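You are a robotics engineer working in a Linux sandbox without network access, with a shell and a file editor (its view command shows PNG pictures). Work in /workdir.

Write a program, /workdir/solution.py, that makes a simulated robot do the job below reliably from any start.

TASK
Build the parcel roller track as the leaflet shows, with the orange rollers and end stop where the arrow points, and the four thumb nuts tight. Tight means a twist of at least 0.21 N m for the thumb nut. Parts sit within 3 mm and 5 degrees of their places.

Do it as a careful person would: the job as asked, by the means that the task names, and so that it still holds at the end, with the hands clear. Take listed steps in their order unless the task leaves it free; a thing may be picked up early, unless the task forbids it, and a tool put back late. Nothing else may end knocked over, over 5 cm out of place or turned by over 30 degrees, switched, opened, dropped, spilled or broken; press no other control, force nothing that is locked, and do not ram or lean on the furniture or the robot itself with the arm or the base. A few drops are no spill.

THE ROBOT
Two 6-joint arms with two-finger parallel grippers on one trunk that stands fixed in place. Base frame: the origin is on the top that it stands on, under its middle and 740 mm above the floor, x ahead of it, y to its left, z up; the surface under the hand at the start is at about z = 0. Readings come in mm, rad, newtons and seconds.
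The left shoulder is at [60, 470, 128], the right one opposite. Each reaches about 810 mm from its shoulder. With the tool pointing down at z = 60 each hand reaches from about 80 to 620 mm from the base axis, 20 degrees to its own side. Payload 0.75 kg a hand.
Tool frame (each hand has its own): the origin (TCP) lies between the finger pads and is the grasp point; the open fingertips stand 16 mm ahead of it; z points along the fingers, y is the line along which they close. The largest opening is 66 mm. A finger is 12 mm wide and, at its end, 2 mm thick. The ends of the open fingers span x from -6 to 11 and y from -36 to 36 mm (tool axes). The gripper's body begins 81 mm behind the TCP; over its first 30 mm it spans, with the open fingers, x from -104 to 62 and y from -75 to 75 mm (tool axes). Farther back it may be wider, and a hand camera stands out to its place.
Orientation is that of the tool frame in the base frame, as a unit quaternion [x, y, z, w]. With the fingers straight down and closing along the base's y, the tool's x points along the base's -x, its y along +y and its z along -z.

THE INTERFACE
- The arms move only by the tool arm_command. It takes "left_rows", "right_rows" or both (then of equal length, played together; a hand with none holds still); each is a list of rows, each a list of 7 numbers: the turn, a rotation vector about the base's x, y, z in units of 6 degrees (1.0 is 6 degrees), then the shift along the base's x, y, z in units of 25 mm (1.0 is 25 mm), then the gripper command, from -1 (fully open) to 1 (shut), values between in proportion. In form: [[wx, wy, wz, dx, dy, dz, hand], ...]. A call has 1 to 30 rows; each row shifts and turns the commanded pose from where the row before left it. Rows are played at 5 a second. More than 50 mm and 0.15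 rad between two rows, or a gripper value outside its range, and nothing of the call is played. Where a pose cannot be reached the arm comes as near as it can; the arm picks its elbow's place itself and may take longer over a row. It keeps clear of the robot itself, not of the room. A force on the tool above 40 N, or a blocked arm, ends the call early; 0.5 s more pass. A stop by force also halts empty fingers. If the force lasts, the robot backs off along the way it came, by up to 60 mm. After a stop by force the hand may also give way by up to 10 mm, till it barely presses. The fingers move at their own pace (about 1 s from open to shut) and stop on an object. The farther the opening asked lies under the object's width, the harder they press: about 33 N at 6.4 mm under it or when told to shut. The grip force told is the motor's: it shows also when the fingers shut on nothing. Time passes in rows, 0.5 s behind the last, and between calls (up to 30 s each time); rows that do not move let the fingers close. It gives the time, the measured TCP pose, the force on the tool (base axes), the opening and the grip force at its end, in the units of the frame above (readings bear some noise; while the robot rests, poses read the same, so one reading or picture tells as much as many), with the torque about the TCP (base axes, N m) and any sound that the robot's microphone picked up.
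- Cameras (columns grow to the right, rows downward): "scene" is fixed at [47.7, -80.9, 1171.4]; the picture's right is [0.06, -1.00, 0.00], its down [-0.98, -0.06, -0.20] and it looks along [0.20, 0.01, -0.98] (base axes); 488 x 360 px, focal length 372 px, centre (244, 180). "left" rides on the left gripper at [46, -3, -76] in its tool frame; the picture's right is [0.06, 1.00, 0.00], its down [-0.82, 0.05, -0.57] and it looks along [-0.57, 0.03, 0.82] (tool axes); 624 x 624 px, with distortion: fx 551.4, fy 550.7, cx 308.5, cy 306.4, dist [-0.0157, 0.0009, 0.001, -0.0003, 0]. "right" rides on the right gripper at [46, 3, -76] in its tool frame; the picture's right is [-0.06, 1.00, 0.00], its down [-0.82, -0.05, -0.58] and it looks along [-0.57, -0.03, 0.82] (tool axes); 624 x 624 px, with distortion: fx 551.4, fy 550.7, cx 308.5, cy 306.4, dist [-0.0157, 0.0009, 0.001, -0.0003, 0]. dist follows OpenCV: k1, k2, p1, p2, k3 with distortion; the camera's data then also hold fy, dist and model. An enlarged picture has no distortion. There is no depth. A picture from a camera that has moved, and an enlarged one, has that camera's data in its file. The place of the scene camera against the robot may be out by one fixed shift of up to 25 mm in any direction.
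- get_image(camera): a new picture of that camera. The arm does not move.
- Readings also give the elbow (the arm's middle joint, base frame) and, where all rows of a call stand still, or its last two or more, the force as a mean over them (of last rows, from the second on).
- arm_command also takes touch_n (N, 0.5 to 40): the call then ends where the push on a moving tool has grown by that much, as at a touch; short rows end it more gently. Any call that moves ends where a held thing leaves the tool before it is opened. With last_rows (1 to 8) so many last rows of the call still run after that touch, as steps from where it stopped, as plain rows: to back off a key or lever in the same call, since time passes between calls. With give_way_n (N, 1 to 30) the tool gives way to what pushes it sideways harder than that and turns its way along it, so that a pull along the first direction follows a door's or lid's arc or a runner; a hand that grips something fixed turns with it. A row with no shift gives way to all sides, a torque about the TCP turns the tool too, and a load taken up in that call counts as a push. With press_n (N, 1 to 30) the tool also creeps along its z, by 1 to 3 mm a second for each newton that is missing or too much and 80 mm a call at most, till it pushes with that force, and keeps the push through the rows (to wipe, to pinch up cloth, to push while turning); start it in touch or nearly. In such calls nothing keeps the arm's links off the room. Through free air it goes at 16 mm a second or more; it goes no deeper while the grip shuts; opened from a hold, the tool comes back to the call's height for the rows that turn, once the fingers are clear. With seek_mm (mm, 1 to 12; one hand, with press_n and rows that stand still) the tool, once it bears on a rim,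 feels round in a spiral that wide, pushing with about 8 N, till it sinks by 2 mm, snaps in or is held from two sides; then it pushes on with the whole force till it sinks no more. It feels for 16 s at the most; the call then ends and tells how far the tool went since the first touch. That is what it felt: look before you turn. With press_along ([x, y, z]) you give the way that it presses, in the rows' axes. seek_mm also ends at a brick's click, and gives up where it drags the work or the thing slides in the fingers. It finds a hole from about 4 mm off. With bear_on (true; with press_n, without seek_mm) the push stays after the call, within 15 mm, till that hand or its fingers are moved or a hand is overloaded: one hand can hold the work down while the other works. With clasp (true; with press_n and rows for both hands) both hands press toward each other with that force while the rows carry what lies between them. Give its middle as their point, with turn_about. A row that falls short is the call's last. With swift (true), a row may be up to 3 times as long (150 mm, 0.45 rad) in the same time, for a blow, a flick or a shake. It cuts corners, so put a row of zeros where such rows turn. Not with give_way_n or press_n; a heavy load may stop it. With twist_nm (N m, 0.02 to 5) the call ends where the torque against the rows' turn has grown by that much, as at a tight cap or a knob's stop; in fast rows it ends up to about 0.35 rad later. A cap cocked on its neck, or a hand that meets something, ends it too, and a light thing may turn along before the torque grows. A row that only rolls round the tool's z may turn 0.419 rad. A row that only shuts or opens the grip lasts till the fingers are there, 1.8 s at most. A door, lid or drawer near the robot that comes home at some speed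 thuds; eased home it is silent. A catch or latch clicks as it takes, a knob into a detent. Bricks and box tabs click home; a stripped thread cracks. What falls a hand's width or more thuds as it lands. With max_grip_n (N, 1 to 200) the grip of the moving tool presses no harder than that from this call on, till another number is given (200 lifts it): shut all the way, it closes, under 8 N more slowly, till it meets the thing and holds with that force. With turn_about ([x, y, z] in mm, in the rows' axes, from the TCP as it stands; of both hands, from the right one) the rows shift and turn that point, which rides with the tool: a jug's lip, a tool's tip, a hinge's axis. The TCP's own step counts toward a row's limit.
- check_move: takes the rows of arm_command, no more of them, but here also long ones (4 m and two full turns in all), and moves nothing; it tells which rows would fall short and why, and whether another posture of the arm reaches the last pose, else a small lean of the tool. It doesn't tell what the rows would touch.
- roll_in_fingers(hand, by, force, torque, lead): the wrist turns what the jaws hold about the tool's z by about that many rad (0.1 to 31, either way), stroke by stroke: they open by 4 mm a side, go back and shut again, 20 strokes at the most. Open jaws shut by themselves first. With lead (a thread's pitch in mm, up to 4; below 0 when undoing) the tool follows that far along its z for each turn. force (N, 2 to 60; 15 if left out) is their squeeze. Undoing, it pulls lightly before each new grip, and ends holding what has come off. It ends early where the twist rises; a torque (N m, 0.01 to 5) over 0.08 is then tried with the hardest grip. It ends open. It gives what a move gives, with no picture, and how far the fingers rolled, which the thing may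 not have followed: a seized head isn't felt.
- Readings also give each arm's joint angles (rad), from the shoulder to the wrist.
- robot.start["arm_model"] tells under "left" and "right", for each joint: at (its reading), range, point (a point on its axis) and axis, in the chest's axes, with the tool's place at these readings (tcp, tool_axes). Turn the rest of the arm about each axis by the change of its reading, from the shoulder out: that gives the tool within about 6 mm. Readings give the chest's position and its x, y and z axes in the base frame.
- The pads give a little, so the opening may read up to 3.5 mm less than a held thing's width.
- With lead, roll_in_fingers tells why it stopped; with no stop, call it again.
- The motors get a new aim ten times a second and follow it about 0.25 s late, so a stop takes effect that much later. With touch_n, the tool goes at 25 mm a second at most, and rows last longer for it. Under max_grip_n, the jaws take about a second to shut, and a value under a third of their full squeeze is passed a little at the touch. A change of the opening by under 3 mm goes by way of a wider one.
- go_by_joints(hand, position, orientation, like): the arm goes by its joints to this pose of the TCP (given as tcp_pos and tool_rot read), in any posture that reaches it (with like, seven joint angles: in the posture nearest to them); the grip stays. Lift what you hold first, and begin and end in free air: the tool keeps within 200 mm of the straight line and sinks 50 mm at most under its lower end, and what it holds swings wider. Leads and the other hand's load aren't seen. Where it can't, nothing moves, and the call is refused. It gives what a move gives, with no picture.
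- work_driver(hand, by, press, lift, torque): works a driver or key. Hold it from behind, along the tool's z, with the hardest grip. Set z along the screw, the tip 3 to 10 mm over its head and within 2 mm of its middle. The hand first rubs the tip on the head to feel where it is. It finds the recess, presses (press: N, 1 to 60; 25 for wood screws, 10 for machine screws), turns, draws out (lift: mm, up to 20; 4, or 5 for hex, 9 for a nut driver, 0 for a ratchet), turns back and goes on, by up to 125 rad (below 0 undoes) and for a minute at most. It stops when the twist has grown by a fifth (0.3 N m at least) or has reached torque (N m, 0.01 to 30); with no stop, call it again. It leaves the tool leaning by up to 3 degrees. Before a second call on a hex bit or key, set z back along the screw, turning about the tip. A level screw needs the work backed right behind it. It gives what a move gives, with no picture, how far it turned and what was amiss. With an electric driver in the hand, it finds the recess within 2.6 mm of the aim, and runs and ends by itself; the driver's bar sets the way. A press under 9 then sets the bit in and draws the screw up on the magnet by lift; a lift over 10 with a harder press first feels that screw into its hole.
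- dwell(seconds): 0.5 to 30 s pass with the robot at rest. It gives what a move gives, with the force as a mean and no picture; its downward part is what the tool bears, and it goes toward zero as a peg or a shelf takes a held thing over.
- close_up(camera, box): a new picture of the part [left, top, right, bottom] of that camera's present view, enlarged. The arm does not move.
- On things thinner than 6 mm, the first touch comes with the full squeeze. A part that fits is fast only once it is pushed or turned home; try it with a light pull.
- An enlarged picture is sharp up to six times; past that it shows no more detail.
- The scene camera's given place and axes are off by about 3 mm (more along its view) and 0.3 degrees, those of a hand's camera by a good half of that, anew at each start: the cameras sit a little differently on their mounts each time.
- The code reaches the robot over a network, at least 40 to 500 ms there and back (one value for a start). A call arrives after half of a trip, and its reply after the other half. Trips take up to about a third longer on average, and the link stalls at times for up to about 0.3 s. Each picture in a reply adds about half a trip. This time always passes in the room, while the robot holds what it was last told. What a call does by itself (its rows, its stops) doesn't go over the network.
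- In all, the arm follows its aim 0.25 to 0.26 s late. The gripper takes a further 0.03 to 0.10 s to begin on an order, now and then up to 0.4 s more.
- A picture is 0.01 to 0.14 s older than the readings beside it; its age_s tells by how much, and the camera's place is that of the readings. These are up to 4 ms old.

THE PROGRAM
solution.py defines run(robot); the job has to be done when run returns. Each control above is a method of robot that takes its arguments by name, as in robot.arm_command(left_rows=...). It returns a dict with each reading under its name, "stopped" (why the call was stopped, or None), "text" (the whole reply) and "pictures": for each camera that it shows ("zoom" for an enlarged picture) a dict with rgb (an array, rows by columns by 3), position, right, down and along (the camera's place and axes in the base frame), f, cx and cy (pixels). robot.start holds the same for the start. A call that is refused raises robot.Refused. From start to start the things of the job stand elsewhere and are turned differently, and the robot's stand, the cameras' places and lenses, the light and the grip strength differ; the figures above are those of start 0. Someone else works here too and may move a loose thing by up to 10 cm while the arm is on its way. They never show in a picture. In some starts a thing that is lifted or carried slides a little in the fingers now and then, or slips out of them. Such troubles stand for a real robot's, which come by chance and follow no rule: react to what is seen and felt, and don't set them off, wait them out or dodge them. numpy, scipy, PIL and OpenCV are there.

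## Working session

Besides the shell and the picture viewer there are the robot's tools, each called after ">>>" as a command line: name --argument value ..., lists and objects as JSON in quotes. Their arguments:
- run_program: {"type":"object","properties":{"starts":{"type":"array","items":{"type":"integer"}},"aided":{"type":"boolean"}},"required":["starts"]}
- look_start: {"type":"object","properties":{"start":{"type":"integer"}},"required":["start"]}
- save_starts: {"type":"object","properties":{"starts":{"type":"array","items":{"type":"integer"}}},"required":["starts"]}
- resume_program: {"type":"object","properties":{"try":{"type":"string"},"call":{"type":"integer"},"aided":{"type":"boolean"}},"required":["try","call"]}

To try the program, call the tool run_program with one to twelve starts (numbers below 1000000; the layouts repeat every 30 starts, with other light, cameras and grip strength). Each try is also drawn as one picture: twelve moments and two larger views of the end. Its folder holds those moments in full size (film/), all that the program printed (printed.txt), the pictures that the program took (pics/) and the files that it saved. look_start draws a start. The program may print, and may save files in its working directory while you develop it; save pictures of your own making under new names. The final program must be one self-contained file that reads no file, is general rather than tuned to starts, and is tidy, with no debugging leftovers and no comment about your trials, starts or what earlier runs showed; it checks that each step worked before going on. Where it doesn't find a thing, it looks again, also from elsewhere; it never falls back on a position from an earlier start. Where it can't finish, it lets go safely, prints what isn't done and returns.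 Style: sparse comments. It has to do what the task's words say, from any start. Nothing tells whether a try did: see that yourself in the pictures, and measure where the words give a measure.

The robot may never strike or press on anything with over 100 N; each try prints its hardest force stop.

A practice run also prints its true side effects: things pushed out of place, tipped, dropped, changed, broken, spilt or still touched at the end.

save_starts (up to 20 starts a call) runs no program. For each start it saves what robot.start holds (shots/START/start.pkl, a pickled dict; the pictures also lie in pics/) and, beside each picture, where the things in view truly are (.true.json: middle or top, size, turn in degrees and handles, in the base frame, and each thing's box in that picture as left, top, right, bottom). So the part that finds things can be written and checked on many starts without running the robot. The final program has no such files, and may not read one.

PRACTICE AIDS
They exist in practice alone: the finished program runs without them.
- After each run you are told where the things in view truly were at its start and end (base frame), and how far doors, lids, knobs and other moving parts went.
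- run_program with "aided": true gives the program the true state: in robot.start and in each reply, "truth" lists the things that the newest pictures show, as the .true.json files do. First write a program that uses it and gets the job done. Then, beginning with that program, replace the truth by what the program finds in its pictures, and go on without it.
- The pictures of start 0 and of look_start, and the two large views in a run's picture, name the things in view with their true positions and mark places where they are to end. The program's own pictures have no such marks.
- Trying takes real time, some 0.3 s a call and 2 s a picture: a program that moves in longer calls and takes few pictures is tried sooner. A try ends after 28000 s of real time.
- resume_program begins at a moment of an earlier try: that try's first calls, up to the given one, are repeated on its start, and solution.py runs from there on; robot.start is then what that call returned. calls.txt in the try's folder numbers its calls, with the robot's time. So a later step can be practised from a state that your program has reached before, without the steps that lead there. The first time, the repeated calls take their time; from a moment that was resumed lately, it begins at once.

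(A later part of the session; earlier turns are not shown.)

```bash
cd /workdir; cat src/d_arm.py src/e_world.py
```

```text
# ---------------------------------------------------------------- the arms

JOINTS = [0, 1, 3, 4, 5, 6]
# What is learnt about an arm, in groups of six: its joints' zeros, its foot, its sag, its camera's mount, and the rest.
ZERO, BASE, SAG, MOUNT, REST = (slice(6 * i, 6 * i + 6) for i in range(5))
ARM_DOUBT = np.r_[.03, .02, .025, .06, .05, .05, 2, 2, 2, .005, .005, .005, 0, .0006, .003, .008, .008, 0,
                  1.5, 1.5, 1.5, .004, .004, .004, .3, .3, .3, .001, .001, .001]
WEIGHTS = np.array([1., .9, .9]) * 9.81e-3


def finger_points():
    z = 16 - np.array([0, 3, 7, 11, 16, 22, 29, 37, 46, 56, 70, 85])
    x0, x1, y0, y1 = (np.interp(-z, -FINGER[:, 0], FINGER[:, i]) for i in range(1, 5))
    return np.vstack([np.c_[x0 + (x1 - x0) * t, side * y, z]
                      for side in (-1, 1) for y, n in ((y0, 3), (y1, 5)) for t in np.linspace(0, 1, n)])


FINGER_POINTS = finger_points()
SPREAD = np.repeat([[0, -.5, 0], [0, .5, 0]], len(FINGER_POINTS) // 2, 0)
PALM_BALLS = np.array([[0, y, -108, 35] for y in (-56, -19, 19, 56)] + [
    [-55, 0, -113, 35], [-96, 0, -113, 37], [46, 0, -80, 19], [0, 0, -155, 48], [0, 0, -205, 50]], float)
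HAND_BALLS = np.vstack([PALM_BALLS] + [[1, side * y, z, r] for side in (-1, 1)
                                       for y, z, r in ((19, 8, 12), (24, -14, 20), (32, -40, 28), (34, -64, 30))])


class Arm:
    def __init__(self, name, start):
        self.name, self.side = name, 1 if name == 'left' else -1
        model = start['arm_model'][name]
        point = np.array(model['point'], float)
        self.shoulder = point[1] + np.round(start['chest position'])
        self.lengths = norm(point[3] - point[1]), norm(point[5] - point[3]), norm(model['tcp'] - point[5])
        self.bend = model['at'][3] - np.arccos(unit(point[3] - point[1]) @ unit(point[5] - point[3]))
        self.sign = np.where([1, 0, 0, 1, 0, 1], np.round(model['axis'][0][2]), 1)
        self.limits = np.array(model['range'])[JOINTS].T + [[.06], [-.06]]
        self.limits[0, [2, 3, 4]] = self.bend + .48, -1.6, .3
        self.limits[1, 3] = 1.6
        self.x = np.zeros(30)
        self.read(start)
        self.mount = inv(self.frames(self.a)[-1]) @ View(name, start['pictures'][name]).given
        self.squeeze, self.held, self.last_seen = -1., None, self.a
        self.drive = Drive(self)

    def read(self, reply):
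        """Joint angles that fit both the joint readings and the finer reading of the TCP."""
        a = np.array(reply[self.name + '_joint angles'])[JOINTS] * self.sign
        F = self.frames(a)
        T = pose(reply[self.name + '_tcp_pos'], Rotation.from_quat(reply[self.name + '_tool_rot']).as_matrix())
        w = 1 / np.array([.1, .1, .1, .001, .001, .001])
        J = inv(adjoint(F[-1])) @ self.twists(F) * w[:, None]
        self.a = a + np.linalg.solve(J.T @ J + np.eye(6) / .0007 ** 2, J.T @ (w * log6(inv(F[-1]) @ T)))
        self.width, self.pull = reply[self.name + '_grip_width'], -reply[self.name + '_force'][2]
        self.twist = -np.array(reply[self.name + '_moment']) @ T[:3, 2]

    def frames(self, a):
        """The frames after the six joints, and the tool's, as the robot reckons them."""
        a = np.moveaxis(np.asarray(a), -1, 0)
        steps = [turn('y', a[1] + self.bend), shift(z=self.lengths[0]) @ turn('y', a[2] - self.bend),
                 shift(z=self.lengths[1]) @ turn('z', a[3]), turn('y', a[4]), turn('z', a[5]), shift(z=self.lengths[2])]
        F = [pose(self.shoulder) @ turn('z', a[0])]
        for step in steps:
            F.append(F[-1] @ step)
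        return F

    def twists(self, F):
        axes = np.array([T[:3, i] for T, i in zip(F, (2, 1, 1, 2, 1, 2))])
        return np.c_[np.cross([T[:3, 3] for T in F[:6]], axes), axes].T

    def wrist(self, T):
        return T[..., :3, 3] - self.lengths[2] * T[..., :3, 2]

    def within_reach(self, T):
        """T, drawn towards the shoulder if it would stretch the arm too far."""
        w = self.wrist(T) - self.shoulder
        reach = max(.955 * sum(self.lengths[:2]), norm(self.wrist(self.tool()) - self.shoulder))
        return pose(unit(w) * min(0, reach - norm(w))) @ T

    def angles(self, T):
        upper, fore, _ = self.lengths
        w = self.wrist(T) - self.shoulder
        swing = np.arctan2(w[..., 1], w[..., 0])
        elbow = np.arccos(np.clip(((w * w).sum(-1) - upper ** 2 - fore ** 2) / (2 * upper * fore), -1, np.cos(.36)))
        lean = np.arctan2(norm(w[..., :2]), w[..., 2]) - np.arctan2(fore * np.sin(elbow), upper + fore * np.cos(elbow))
        M = turn('y', -lean - elbow) @ turn('z', -swing) @ T
        return np.stack([swing, lean - self.bend, elbow + self.bend, np.arctan2(M[..., 1, 2], M[..., 0, 2]),
                         np.arccos(np.clip(M[..., 2, 2], -1, 1)), np.arctan2(M[..., 2, 1], -M[..., 2, 0])], -1)

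    def loads(self, a):
        """Roughly, gravity's torque on each joint."""
        F = self.frames(a)
        p = [T[..., :3, 3] for T in F]
        masses = np.stack([(p[1] + p[2]) / 2, (p[2] + p[3]) / 2, .6 * p[3] + .4 * p[6]], -2)
        torque = []
        for i, (axis, first) in enumerate(zip((2, 1, 1, 2, 1, 2), (0, 0, 1, 2, 2, 2))):
            r = WEIGHTS[first:] @ (masses[..., first:, :] - p[i][..., None, :])
            torque.append(r[..., 0] * F[i][..., 1, axis] - r[..., 1] * F[i][..., 0, axis])
        return np.stack(torque, -1)

    def base(self):
        return pose(self.shoulder) @ exp6(self.x[BASE]) @ pose(-self.shoulder)

    def true_frames(self, a):
        B = self.base()
        F = [B @ T for T in self.frames(a + self.x[ZERO] + self.x[SAG] * self.loads(a))]
        return F[:-1] + [F[-1] @ exp6(self.x[REST])]

    def tool(self, a=None):
        """Where the tool truly is at these readings."""
        return self.true_frames(self.a if a is None else a)[-1]

    def solve(self, T):
        """The readings at which the tool is truly at T."""
        a = self.angles(inv(self.base()) @ T @ inv(exp6(self.x[REST]))) - self.x[ZERO]
        return a - self.x[SAG] * self.loads(a)

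    def aside(self, swing, radius, height):
        """A posture with the hand high up, swung out to the arm's own side."""
        return self.angles(pose(self.shoulder * [1, 1, 0]) @ turn('z', self.side * swing) @ shift(radius, 0, height) @ DOWN)

    def room(self, a):
        """How far the joints are from their limits."""
        return np.minimum(a - self.limits[0], self.limits[1] - a).min(-1)

    def bodies(self, a=None):
        F = self.true_frames(self.a if a is None else a)
        fingers = [(FINGERS[s], F[6] @ shift(y=s * self.width / 2)) for s in FINGERS]
        return fingers + [(PALM, F[6]), (LINK, F[1]), (LINK, F[2]), (FOOT, pose(self.shoulder * [1, 1, 0]))]

    def balls(self, a):
        """Centres and radii of balls that cover the arm down to the palm."""
        F = self.true_frames(a)
        along = np.outer([0, 75, 150, 225], [0, 0, 1])
        centres = np.concatenate([apply(F[6], PALM_BALLS[:, :3]), apply(F[2], along), apply(F[1], along[3:])], -2)
        return centres, np.r_[PALM_BALLS[:, 3], 66, 46, 46, 46, 46]


# For each joint: its sag for each N m of load, and how far it trails through friction at no load and for each N m.
DROOP = np.array([0, 2.55, 2.15, 10, 3.2, 0]) / 1000
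FRICTION = np.array([[2.5, 3.2, 7.3, 2.3, 2.9, 2.7], [0, 1.45, 0, 5, 5, 0]]) / 1000


class Drive:
    """A Kalman filter over where an arm's command stands, a drifting offset of each joint, and each joint's friction."""

    def __init__(self, arm):
        self.arm, self.offset, self.scale = arm, np.zeros(6), np.ones(6)
        self.P = np.diag(np.r_[np.zeros(6), np.full(6, .002), np.full(6, .25)] ** 2)
        self.resume()

    def friction(self, a):
        return FRICTION[0] + FRICTION[1] * abs(self.arm.loads(a))

    def aim(self, a, sliding):
        """The command that brings joints which slide that way to a."""
        return self.arm.frames(a - DROOP * self.arm.loads(a) - self.offset + self.scale * self.friction(a) * sliding)[-1]

    def jacobian(self):
        F = self.arm.frames(self.arm.a)
        return inv(adjoint(F[-1]) @ block_diag(F[-1][:3, :3].T, np.eye(3))) @ self.arm.twists(F)

    def resume(self):
        """After a stop, the command is one that holds the arm where it is."""
        self.command = self.aim(self.arm.a, 0)
        A = self.jacobian() * self.friction(self.arm.a) * .7
        self.P[:6] = self.P[:, :6] = 0
        self.P[:6, :6] = A @ A.T

    def learn(self, start, goal, sliding):
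        a, friction, way = self.arm.a, self.friction(goal), norm(goal - start)
        size, keep = np.sqrt(friction / .003), np.exp(-way / .15 - .05)
        error = np.clip(a - goal, -.02, .02) + (1 - keep) * self.offset
        self.offset *= keep
        self.P[6:12] *= keep
        self.P[:, 6:12] *= keep
        self.P[6:12, 6:12] += np.diag((1 - keep ** 2) * (.0023 * size) ** 2)
        k = (abs(sliding) == 1) & (((a - start) * sliding > .001) | (abs(goal - start) > .003))
        H = np.c_[inv(self.jacobian()), np.eye(6), -np.diag(friction * sliding)][k]
        gain = self.P @ H.T @ inv(H @ self.P @ H.T + np.diag((.002 * size[k]) ** 2))
        x = gain @ error[k]
        self.P -= gain @ H @ self.P
        self.command = pose(x[:3]) @ self.command @ exp6(np.r_[0, 0, 0, x[3:6]])
        self.offset, self.scale = self.offset + x[6:12], np.clip(self.scale + x[12:], .4, 2)


# ---------------------------------------------------------------- what is known

# Guesses at how a part has slid in the fingers: the slide, how far to look round it, and how much better it has to fit.
SLIDES = [(np.eye(4), .3, 0), (np.eye(4), 1.5, .03)] + [
    (shift(x, 0, z) @ turn('y', p), amount, handicap)
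    for xs, zs, ps, amount, handicap in [((0, 2, -2), (0,), (0, .016, -.016, .035, -.035), .6, .06),
                                         ((0, 7, -7), (0, 5), (0, .06, -.06, .14, -.14, .24, -.24), 2.5, .14),
                                         ((14, -14, 21, -21, 28, -28, 36, -36), (0,), (0,), 2.5, .14)]
    for p in ps for z in zs for x in xs]


def doubt(across, height, tilt, yaw):
    return np.array([across, across, height, tilt, tilt, yaw], float)


def agreement(J, ends, matched):
    """The share of edge points that match: along the part, across it or at its ends, whichever is worst."""
    w = unit(J[:, :3])[:, [0, 1, 0]] ** 2
    w[:, 2] *= ends
    return ((matched @ w + 3 * matched.mean()) / (w.sum(0) + 3)).min()


def key_points(kind):
    """The points of a part that have to meet the studs or the notches."""
    x = {'rail': STUD_X, 'bar': STUD_X, 'stop': STUD_Y, 'steel': STUD_Y, 'orange': STUD_Y}.get(kind, 0)
    return np.array([[-x, 0, 0], [x, 0, 0], [0, 0, 15 * (kind not in ROLLERS)]], float)


class Part:
    """A part, with its pose in its holder's frame: the table's (None), the bed's or a hand's."""

    def __init__(self, kind, index):
        self.kind, self.shape, self.index = kind, SHAPES[kind], index
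        self.T, self.holder, self.lost = np.eye(4), None, True
        self.goal = self.seat = self.rack = None
        self.racked = self.found = self.askew = False

    def upset(self):
        """Notes that the part may lie with another side up."""
        self.askew = self.kind not in ROLLERS

    def off_seat(self):
        X = key_points(self.kind)
        return norm(apply(self.T, X) - apply(self.seat, X)).max()


class World:
    """A Kalman filter over the errors of arms and cameras and the poses of all parts, fed with edges in pictures."""

    def __init__(self, start):
        self.arms = {name: Arm(name, start) for name in ('left', 'right')}
        for i, arm in enumerate(self.arms.values()):
            arm.index = 6 + 30 * i + np.arange(30)
        self.scene = np.zeros(6)
        kinds = [kind for kind, count in COUNT.items() for _ in range(count)]
        self.parts = [Part(kind, 66 + 6 * i + np.arange(6)) for i, kind in enumerate(kinds)]
        self.bed, self.whites = self.parts[0], {}
        self.leaflets, self.ruled_out, self.shunned = [], [], []
        self.forget()

    def forget(self):
        """Keeps the estimates, but doubts them as much as at first."""
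        self.P = np.diag(np.r_[doubt(15, 15, .006, .006), ARM_DOUBT, ARM_DOUBT, np.zeros(6 * len(self.parts))] ** 2)
        for p in self.known():
            self.lay(p, p.T)

    def of(self, *kinds):
        return [p for p in self.parts if p.kind in kinds]

    def refit(self, views):
        """Fits the same pictures anew, now that the errors are known well enough for the filter to be linear."""
        self.forget()
        prior = np.diag(self.P).copy()
        x = np.concatenate([self.scene] + [np.r_[a.x[:REST.start], np.zeros(6)] for a in self.arms.values()])
        for view in views:
            self.advance(view)
            self.observe(view, limit=3)
        self.nudge(self.P[:, :len(x)] @ (-x / np.maximum(prior[:len(x)], 1e-12)))

    def lose(self, part):
        """Notes that a part is not where it was thought to be."""
        self.ruled_out.append((part.kind, self.where(part)[:2, 3]))
        part.lost = True

    def other(self, arm):
        return self.arms['right' if arm.name == 'left' else 'left']

    def put(self, part, T, holder, sigma):
        """Sets a part's pose in the base frame afresh."""
        part.holder, part.lost, part.racked = holder, False, False
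        part.T = inv(self.frame(holder)[0]) @ T
        self.P[part.index] = self.P[:, part.index] = 0
        self.blur(part, sigma)

    def blur(self, part, sigma, axes=None):
        """Adds doubt to a part's pose, along the axes of the base or of another thing."""
        R = self.where(axes)[:3, :3].T @ self.where(part)[:3, :3]
        A = block_diag(R.T, R.T) * sigma
        if part.kind in ROLLERS + ROUND:
            A[3 if part.kind in ROLLERS else 5] = 0
        self.P[np.ix_(part.index, part.index)] += A @ A.T

    def loosen(self, part, amount):
        """A held part may have slid along the pads, and turned on them."""
        self.blur(part, amount * np.array([1, .15, 1, .004, .015, .004]), part.holder)

    def built(self):
        return [p for p in self.parts if p is self.bed or p.goal is not None]

    def jostle(self):
        """The bed may have slid a little, and the parts on it within their play."""
        self.blur(self.bed, doubt(.7, 0, 0, .003))
        for p in self.parts:
            if p.goal is not None and p.kind != 'nut':
                play = 1. if p.kind in ROLLERS else .6
                self.put(p, self.where(self.bed) @ p.seat, self.bed, doubt(play, .3, .3 / p.shape.size, play / p.shape.size))

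    def frame(self, thing, postures=None):
        """A thing's pose, and how it moves with the filter's state."""
        G = np.zeros((6, len(self.P)))
        if thing is None:
            return np.eye(4), G
        if isinstance(thing, Part):
            T, G = self.frame(thing.holder, postures)
            T = T @ thing.T
            G[:, thing.index] = adjoint(T)
            return T, G
        a = postures[thing.name] if postures else thing.a
        F = thing.true_frames(a)
        J, i = thing.twists(F), thing.index
        G[:, i[ZERO]], G[:, i[SAG]] = J, J * thing.loads(a)
        G[:, i[BASE]], G[:, i[REST]] = adjoint(pose(thing.shoulder)), adjoint(F[-1])
        return F[-1], G

    def where(self, thing, postures=None):
        if isinstance(thing, Part):
            return self.where(thing.holder, postures) @ thing.T
        return np.eye(4) if thing is None else thing.tool(postures[thing.name] if postures else None)

    def lowest(self, part):
        return apply(self.where(part), part.shape.skin)[:, 2].min()

    def camera(self, view):
        if view.camera == 'scene':
            G = np.zeros((6, len(self.P)))
            G[:, :6] = adjoint(view.given)
            return view.given @ exp6(self.scene), G
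        arm = self.arms[view.camera]
        T, G = self.frame(arm, view.postures)
        T = T @ arm.mount @ exp6(arm.x[MOUNT])
        G[:, arm.index[MOUNT]] = adjoint(T)
        return T, G

    def fixtures(self):
        for p in self.parts:
            if p.racked:
                p.rack = flat(*p.T[:2, 3], 0, yaw_of(p.T))
        return [(RACK, p.rack) for p in self.parts if p.rack is not None] + [(MAST, np.eye(4))]

    def bodies(self, parts, postures=None):
        arms = [b for name, arm in self.arms.items() for b in arm.bodies(postures[name] if postures else None)]
        return [(p.shape, self.where(p, postures)) for p in parts] + self.fixtures() + arms

    def known(self):
        return [p for p in self.parts if not p.lost]

    def accept(self, view):
        """Notes the arms' postures for a new picture, and balances its colours."""
        if view.camera in self.arms:
            arm = self.arms[view.camera]
            a = arm.angles(view.given @ inv(arm.mount))
            arm.a = arm.a + wrap(a - arm.a)
        view.postures = {name: arm.a for name, arm in self.arms.items()}
        self.advance(view)
        self.whites[view.camera] = view.balance(self.camera(view)[0], self.bodies(self.known()), self.whites.get(view.camera))
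        return view

    def advance(self, view):
        """What the arm model leaves unexplained changes as the arm moves."""
        for name, arm in self.arms.items():
            i, keep = arm.index[REST], np.exp(-norm(view.postures[name] - arm.last_seen) / .5 - .02)
            arm.x[REST] *= keep
            self.P[i] *= keep
            self.P[:, i] *= keep
            self.P[i, i] += (1 - keep ** 2) * ARM_DOUBT[REST] ** 2
            arm.last_seen = view.postures[name]

    def save(self):
        return self.P.copy(), self.scene.copy(), [a.x.copy() for a in self.arms.values()], [p.T for p in self.parts]

    def restore(self, saved):
        self.P, self.scene = saved[0].copy(), saved[1].copy()
        for arm, x in zip(self.arms.values(), saved[2]):
            arm.x = x.copy()
        for part, T in zip(self.parts, saved[3]):
            part.T = T

    def nudge(self, dx):
        self.scene += dx[:6]
        for arm in self.arms.values():
            arm.x += dx[arm.index]
        for part in self.parts:
            part.T = part.T @ exp6(dx[part.index])

    def rate(self, views, part):
        """The share of a part's edges that fit these pictures, and how many there are."""
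        n, share = np.array([self.observe(view, [part], learn=False).get(part, (0, 0)) for view in views]).T
        return np.sqrt(n) @ share / max(np.sqrt(n).sum(), 1), n.sum()

    def acquire(self, views, part, place, nudges, least, enough=.8):
        """Fits a part from several first guesses, made by place(nudge), and keeps the best one if it fits well enough."""
        before, state = self.save(), (part.holder, part.lost, part.racked)
        best = least, None
        for nudge in nudges:
            place(nudge)
            for view in views:
                self.observe(view, [part])
            share, n = self.rate(views, part)
            if share > best[0] and n >= 20 and self.lowest(part) > -4:
                best = share, self.save()
            self.restore(before)
            if share > enough and best[1]:
                break
        if best[1]:
            self.restore(best[1])
        else:
            part.holder, part.lost, part.racked = state
        return bool(best[1])

    def acquire_lying(self, view, part, T, least=.66):
        if part.kind in ROUND:
            T = flat(*apply(T, part.shape.middle), np.arctan2(-T[0, 1], T[1, 1]))
            return self.acquire([view], part, lambda D: self.lay(part, T, D), rests(part.kind)[:None if part.askew else 1], least, 1)
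        steps = (0, 0), (8, 0), (-8, 0), (0, 7), (0, -7), (18, 0), (-18, 0), (8, 7), (8, -7), (-8, 7), (-8, -7), (34, 0), (-34, 0)
        T = flat(*T[:3, 3], yaw_of(T))
        return self.acquire([view], part, lambda d: self.lay(part, T @ shift(*d)), steps, least)

    def track(self, views, part):
        """Fits a held part, trying first small slides, then large ones; gives the share of its edges that fit."""
        before = self.save()
        best, fitted = .3, before
        for D, amount, handicap in SLIDES:
            if best > .76 - 1.5 * handicap:
                break
            part.T = D @ part.T
            self.loosen(part, amount)
            for view in views:
                self.observe(view, [part])
            share, n = self.rate(views, part)
            share -= handicap * (.8 + 80 / max(n, 1))
            if share > best and n >= 20:
                best, fitted = share, self.save()
            self.restore(before)
        self.restore(fitted)
        return self.rate(views, part)[0]

    def turn_faces(self, view, nut):
        """Turns a nut that lies flat so that its twelve faces run along the upper edges of its head."""
        x = np.arange(-18, 18, .2)
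        image, _ = view.from_above(inv(self.where(nut)) @ self.camera(view)[0], x, x, 10 + 5 * nut.T[2, 2])
        dx, dy = np.gradient(cv2.GaussianBlur(image, (0, 0), 1.5), axis=(0, 1))
        slope = (dx + 1j * dy)[abs(np.hypot(x[:, None], x) - 13.6) < .9]
        nut.T = nut.T @ turn('z', np.angle((abs(slope) * np.exp(12j * np.angle(slope))).sum()) / 12)

    def lay(self, part, T, rest=np.eye(4)):
        racked = part.kind in ROLLERS and T[2, 3] > 17
        height = RACK_HEIGHT if racked else 10 * (part.kind in ROLLERS)
        self.put(part, flat(*T[:2, 3], height, yaw_of(T)) @ rest, None, doubt(40, .3 if racked else .05, .04 / part.shape.size, .1))
        part.racked = racked

    def aim(self, view, reach=90):
        """Turns a hand camera that is still far off until the parts lie about where it shows them."""
        Tc, G = self.camera(view)
        parts = self.known()
        bodies = self.bodies(parts, view.postures)
        S = view.samples(Tc, bodies, range(len(parts)), 10)
        if len(S['u']) < 60:
            return
        rolls = DEG * np.arange(-6, 6.1, 2)
        sets = [dict(S, u=view.c + (S['u'] - view.c) @ turn('z', r)[:2, :2]) for r in rolls]
        sets = [{name: a[view.within(s['u'])] for name, a in s.items()} for s in sets]
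        _, i, d = view.best_shift(sets, reach)
        # The shift tells where the middle of the parts lies in the picture, the roll how they are turned.
        centre = view.rays(S['u'].mean(0)[None])[0]
        z = S['z'].mean()
        seen = self.frame(parts[np.bincount(S['body']).argmax()], view.postures)[1]
        D = inv(adjoint(Tc)) @ (seen - G)
        H = np.array([[1 / z, 0, -centre[0] / z, 0, 1, 0], [0, 1 / z, -centre[1] / z, -1, 0, 0], [0, 0, 0, 0, 0, 1]]) @ D
        gain = self.P @ H.T @ inv(H @ self.P @ H.T + np.diag([.008, .008, .025]) ** 2)
        self.nudge(gain @ np.r_[d / view.f, -rolls[i]])

    def observe(self, view, only=None, limit=6., learn=True):
        """Fits the parts to a picture. Gives for each part how many edge points should show and the share that do."""
        parts = self.known()
        Tc, Gc = self.camera(view)
        bodies = self.bodies(parts, view.postures)
        S = view.samples(Tc, bodies, [i for i, p in enumerate(parts) if only is None or p in only])
        counts = np.bincount(S['body'], minlength=len(parts))
        used = np.flatnonzero(counts >= 6)
        if not len(used):
            return {}
        S = {name: a[counts[S['body']] >= 6] for name, a in S.items()}
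        rows = [np.flatnonzero(S['body'] == i) for i in used]
        Z = [inv(Tc) @ bodies[i][1] for i in used]
        pad = np.eye(7, 6)
        D = np.vstack([pad @ inv(adjoint(bodies[i][1])) @ (self.frame(parts[i], view.postures)[1] - Gc) for i in used])
        shake = np.vstack([pad @ inv(adjoint(z)) for z in Z]) * doubt(.1, .1, .0003, .0003)
        scale = view.f[0] / S['z']
        # Each part has seven unknowns: its pose, and by how much glare and blur make it look wider.
        slack = np.concatenate([(.05 + .2 / scale[k].mean()) * np.r_[doubt(1, 1, *[1 / parts[i].shape.size] * 2), 1.3]
                                for i, k in zip(used, rows)])
        C = D @ self.P @ D.T + shake @ shake.T + np.diag(slack ** 2)
        fine = np.maximum(.6, np.array([p.shape.rough for p in parts])[S['body']] * scale)
        ends = (abs(S['X'][:, 0]) > 135) & (S['inner'] != GREY) & (S['inner'] != STEEL)
        y, u, J = np.zeros(len(C)), S['u'].copy(), np.zeros((len(scale), 7))
        J[:, 6] = scale * (S['inner'] != S['outer']) * (S['inner'] != HOLE)
        body, valid = np.searchsorted(used, S['body']), np.ones(len(used))
        for stage in range(7):
            spread = np.zeros(len(u))
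            for b, k in enumerate(rows):
                own = slice(7 * b, 7 * b + 7)
                M = Z[b] @ exp6(y[own][:6])
                Xc = apply(M, S['X'][k])
                u[k] = view.pixels(Xc) + S['n'][k] * J[k, 6:] * y[own][6]
                g = S['n'][k] * view.f / Xc[:, 2:]
                g = np.c_[g, -(g * Xc[:, :2]).sum(1) / Xc[:, 2]] @ M[:3, :3]
                J[k, :6] = np.c_[g, np.cross(S['X'][k], g)]
                spread[k] = np.sqrt(((J[k] @ C[own, own]) * J[k]).sum(1))
            if stage == 0:
                reach = np.clip(3 * spread + 2, 0, np.minimum(limit * scale + 2, 36))
                tracked = np.array([np.median(spread[k] / scale[k]) < 2 for k in rows])
            else:
                reach = .6 * reach
            final = (reach < 5 * fine).all() or stage == 6
            reach = np.maximum(reach, 4 * fine)
            offset, fit = view.match(S, u, reach)
            step = np.zeros(len(C))
            for tight in .6, .4, .25, .18, .18, .18:
                r = offset - (J * step.reshape(-1, 7)[body]).sum(1)
                matched = (fit > 0) & (abs(r) < 1.5 * fine)
                if final and tight < .2:
                    share = np.array([agreement(J[k], ends[k], matched[k]) for k in rows])
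                    valid = (share > .4) | tracked & np.array([matched[k].mean() > .5 for k in rows])
                w = valid[body] * fit / (1 + (r / (tight * reach)) ** 2) ** 2 * .25 / fine ** 2
                A = block_diag(*[(J[k].T * w[k]) @ J[k] for k in rows])
                pull = np.concatenate([(J[k].T * w[k]) @ offset[k] for k in rows]) + A @ y
                keep = inv(np.eye(len(C)) + A @ C)
                step = C @ keep @ pull - y
            y += step
            if final:
                break
        if learn:
            PD = self.P @ D.T
            self.nudge(PD @ keep @ pull)
            self.P -= PD @ keep @ A @ PD.T
            self.P = (self.P + self.P.T) / 2
        view.fit = S, u, r, fit
        return {parts[i]: (len(k), s) for i, k, s in zip(used, rows, share)}
```

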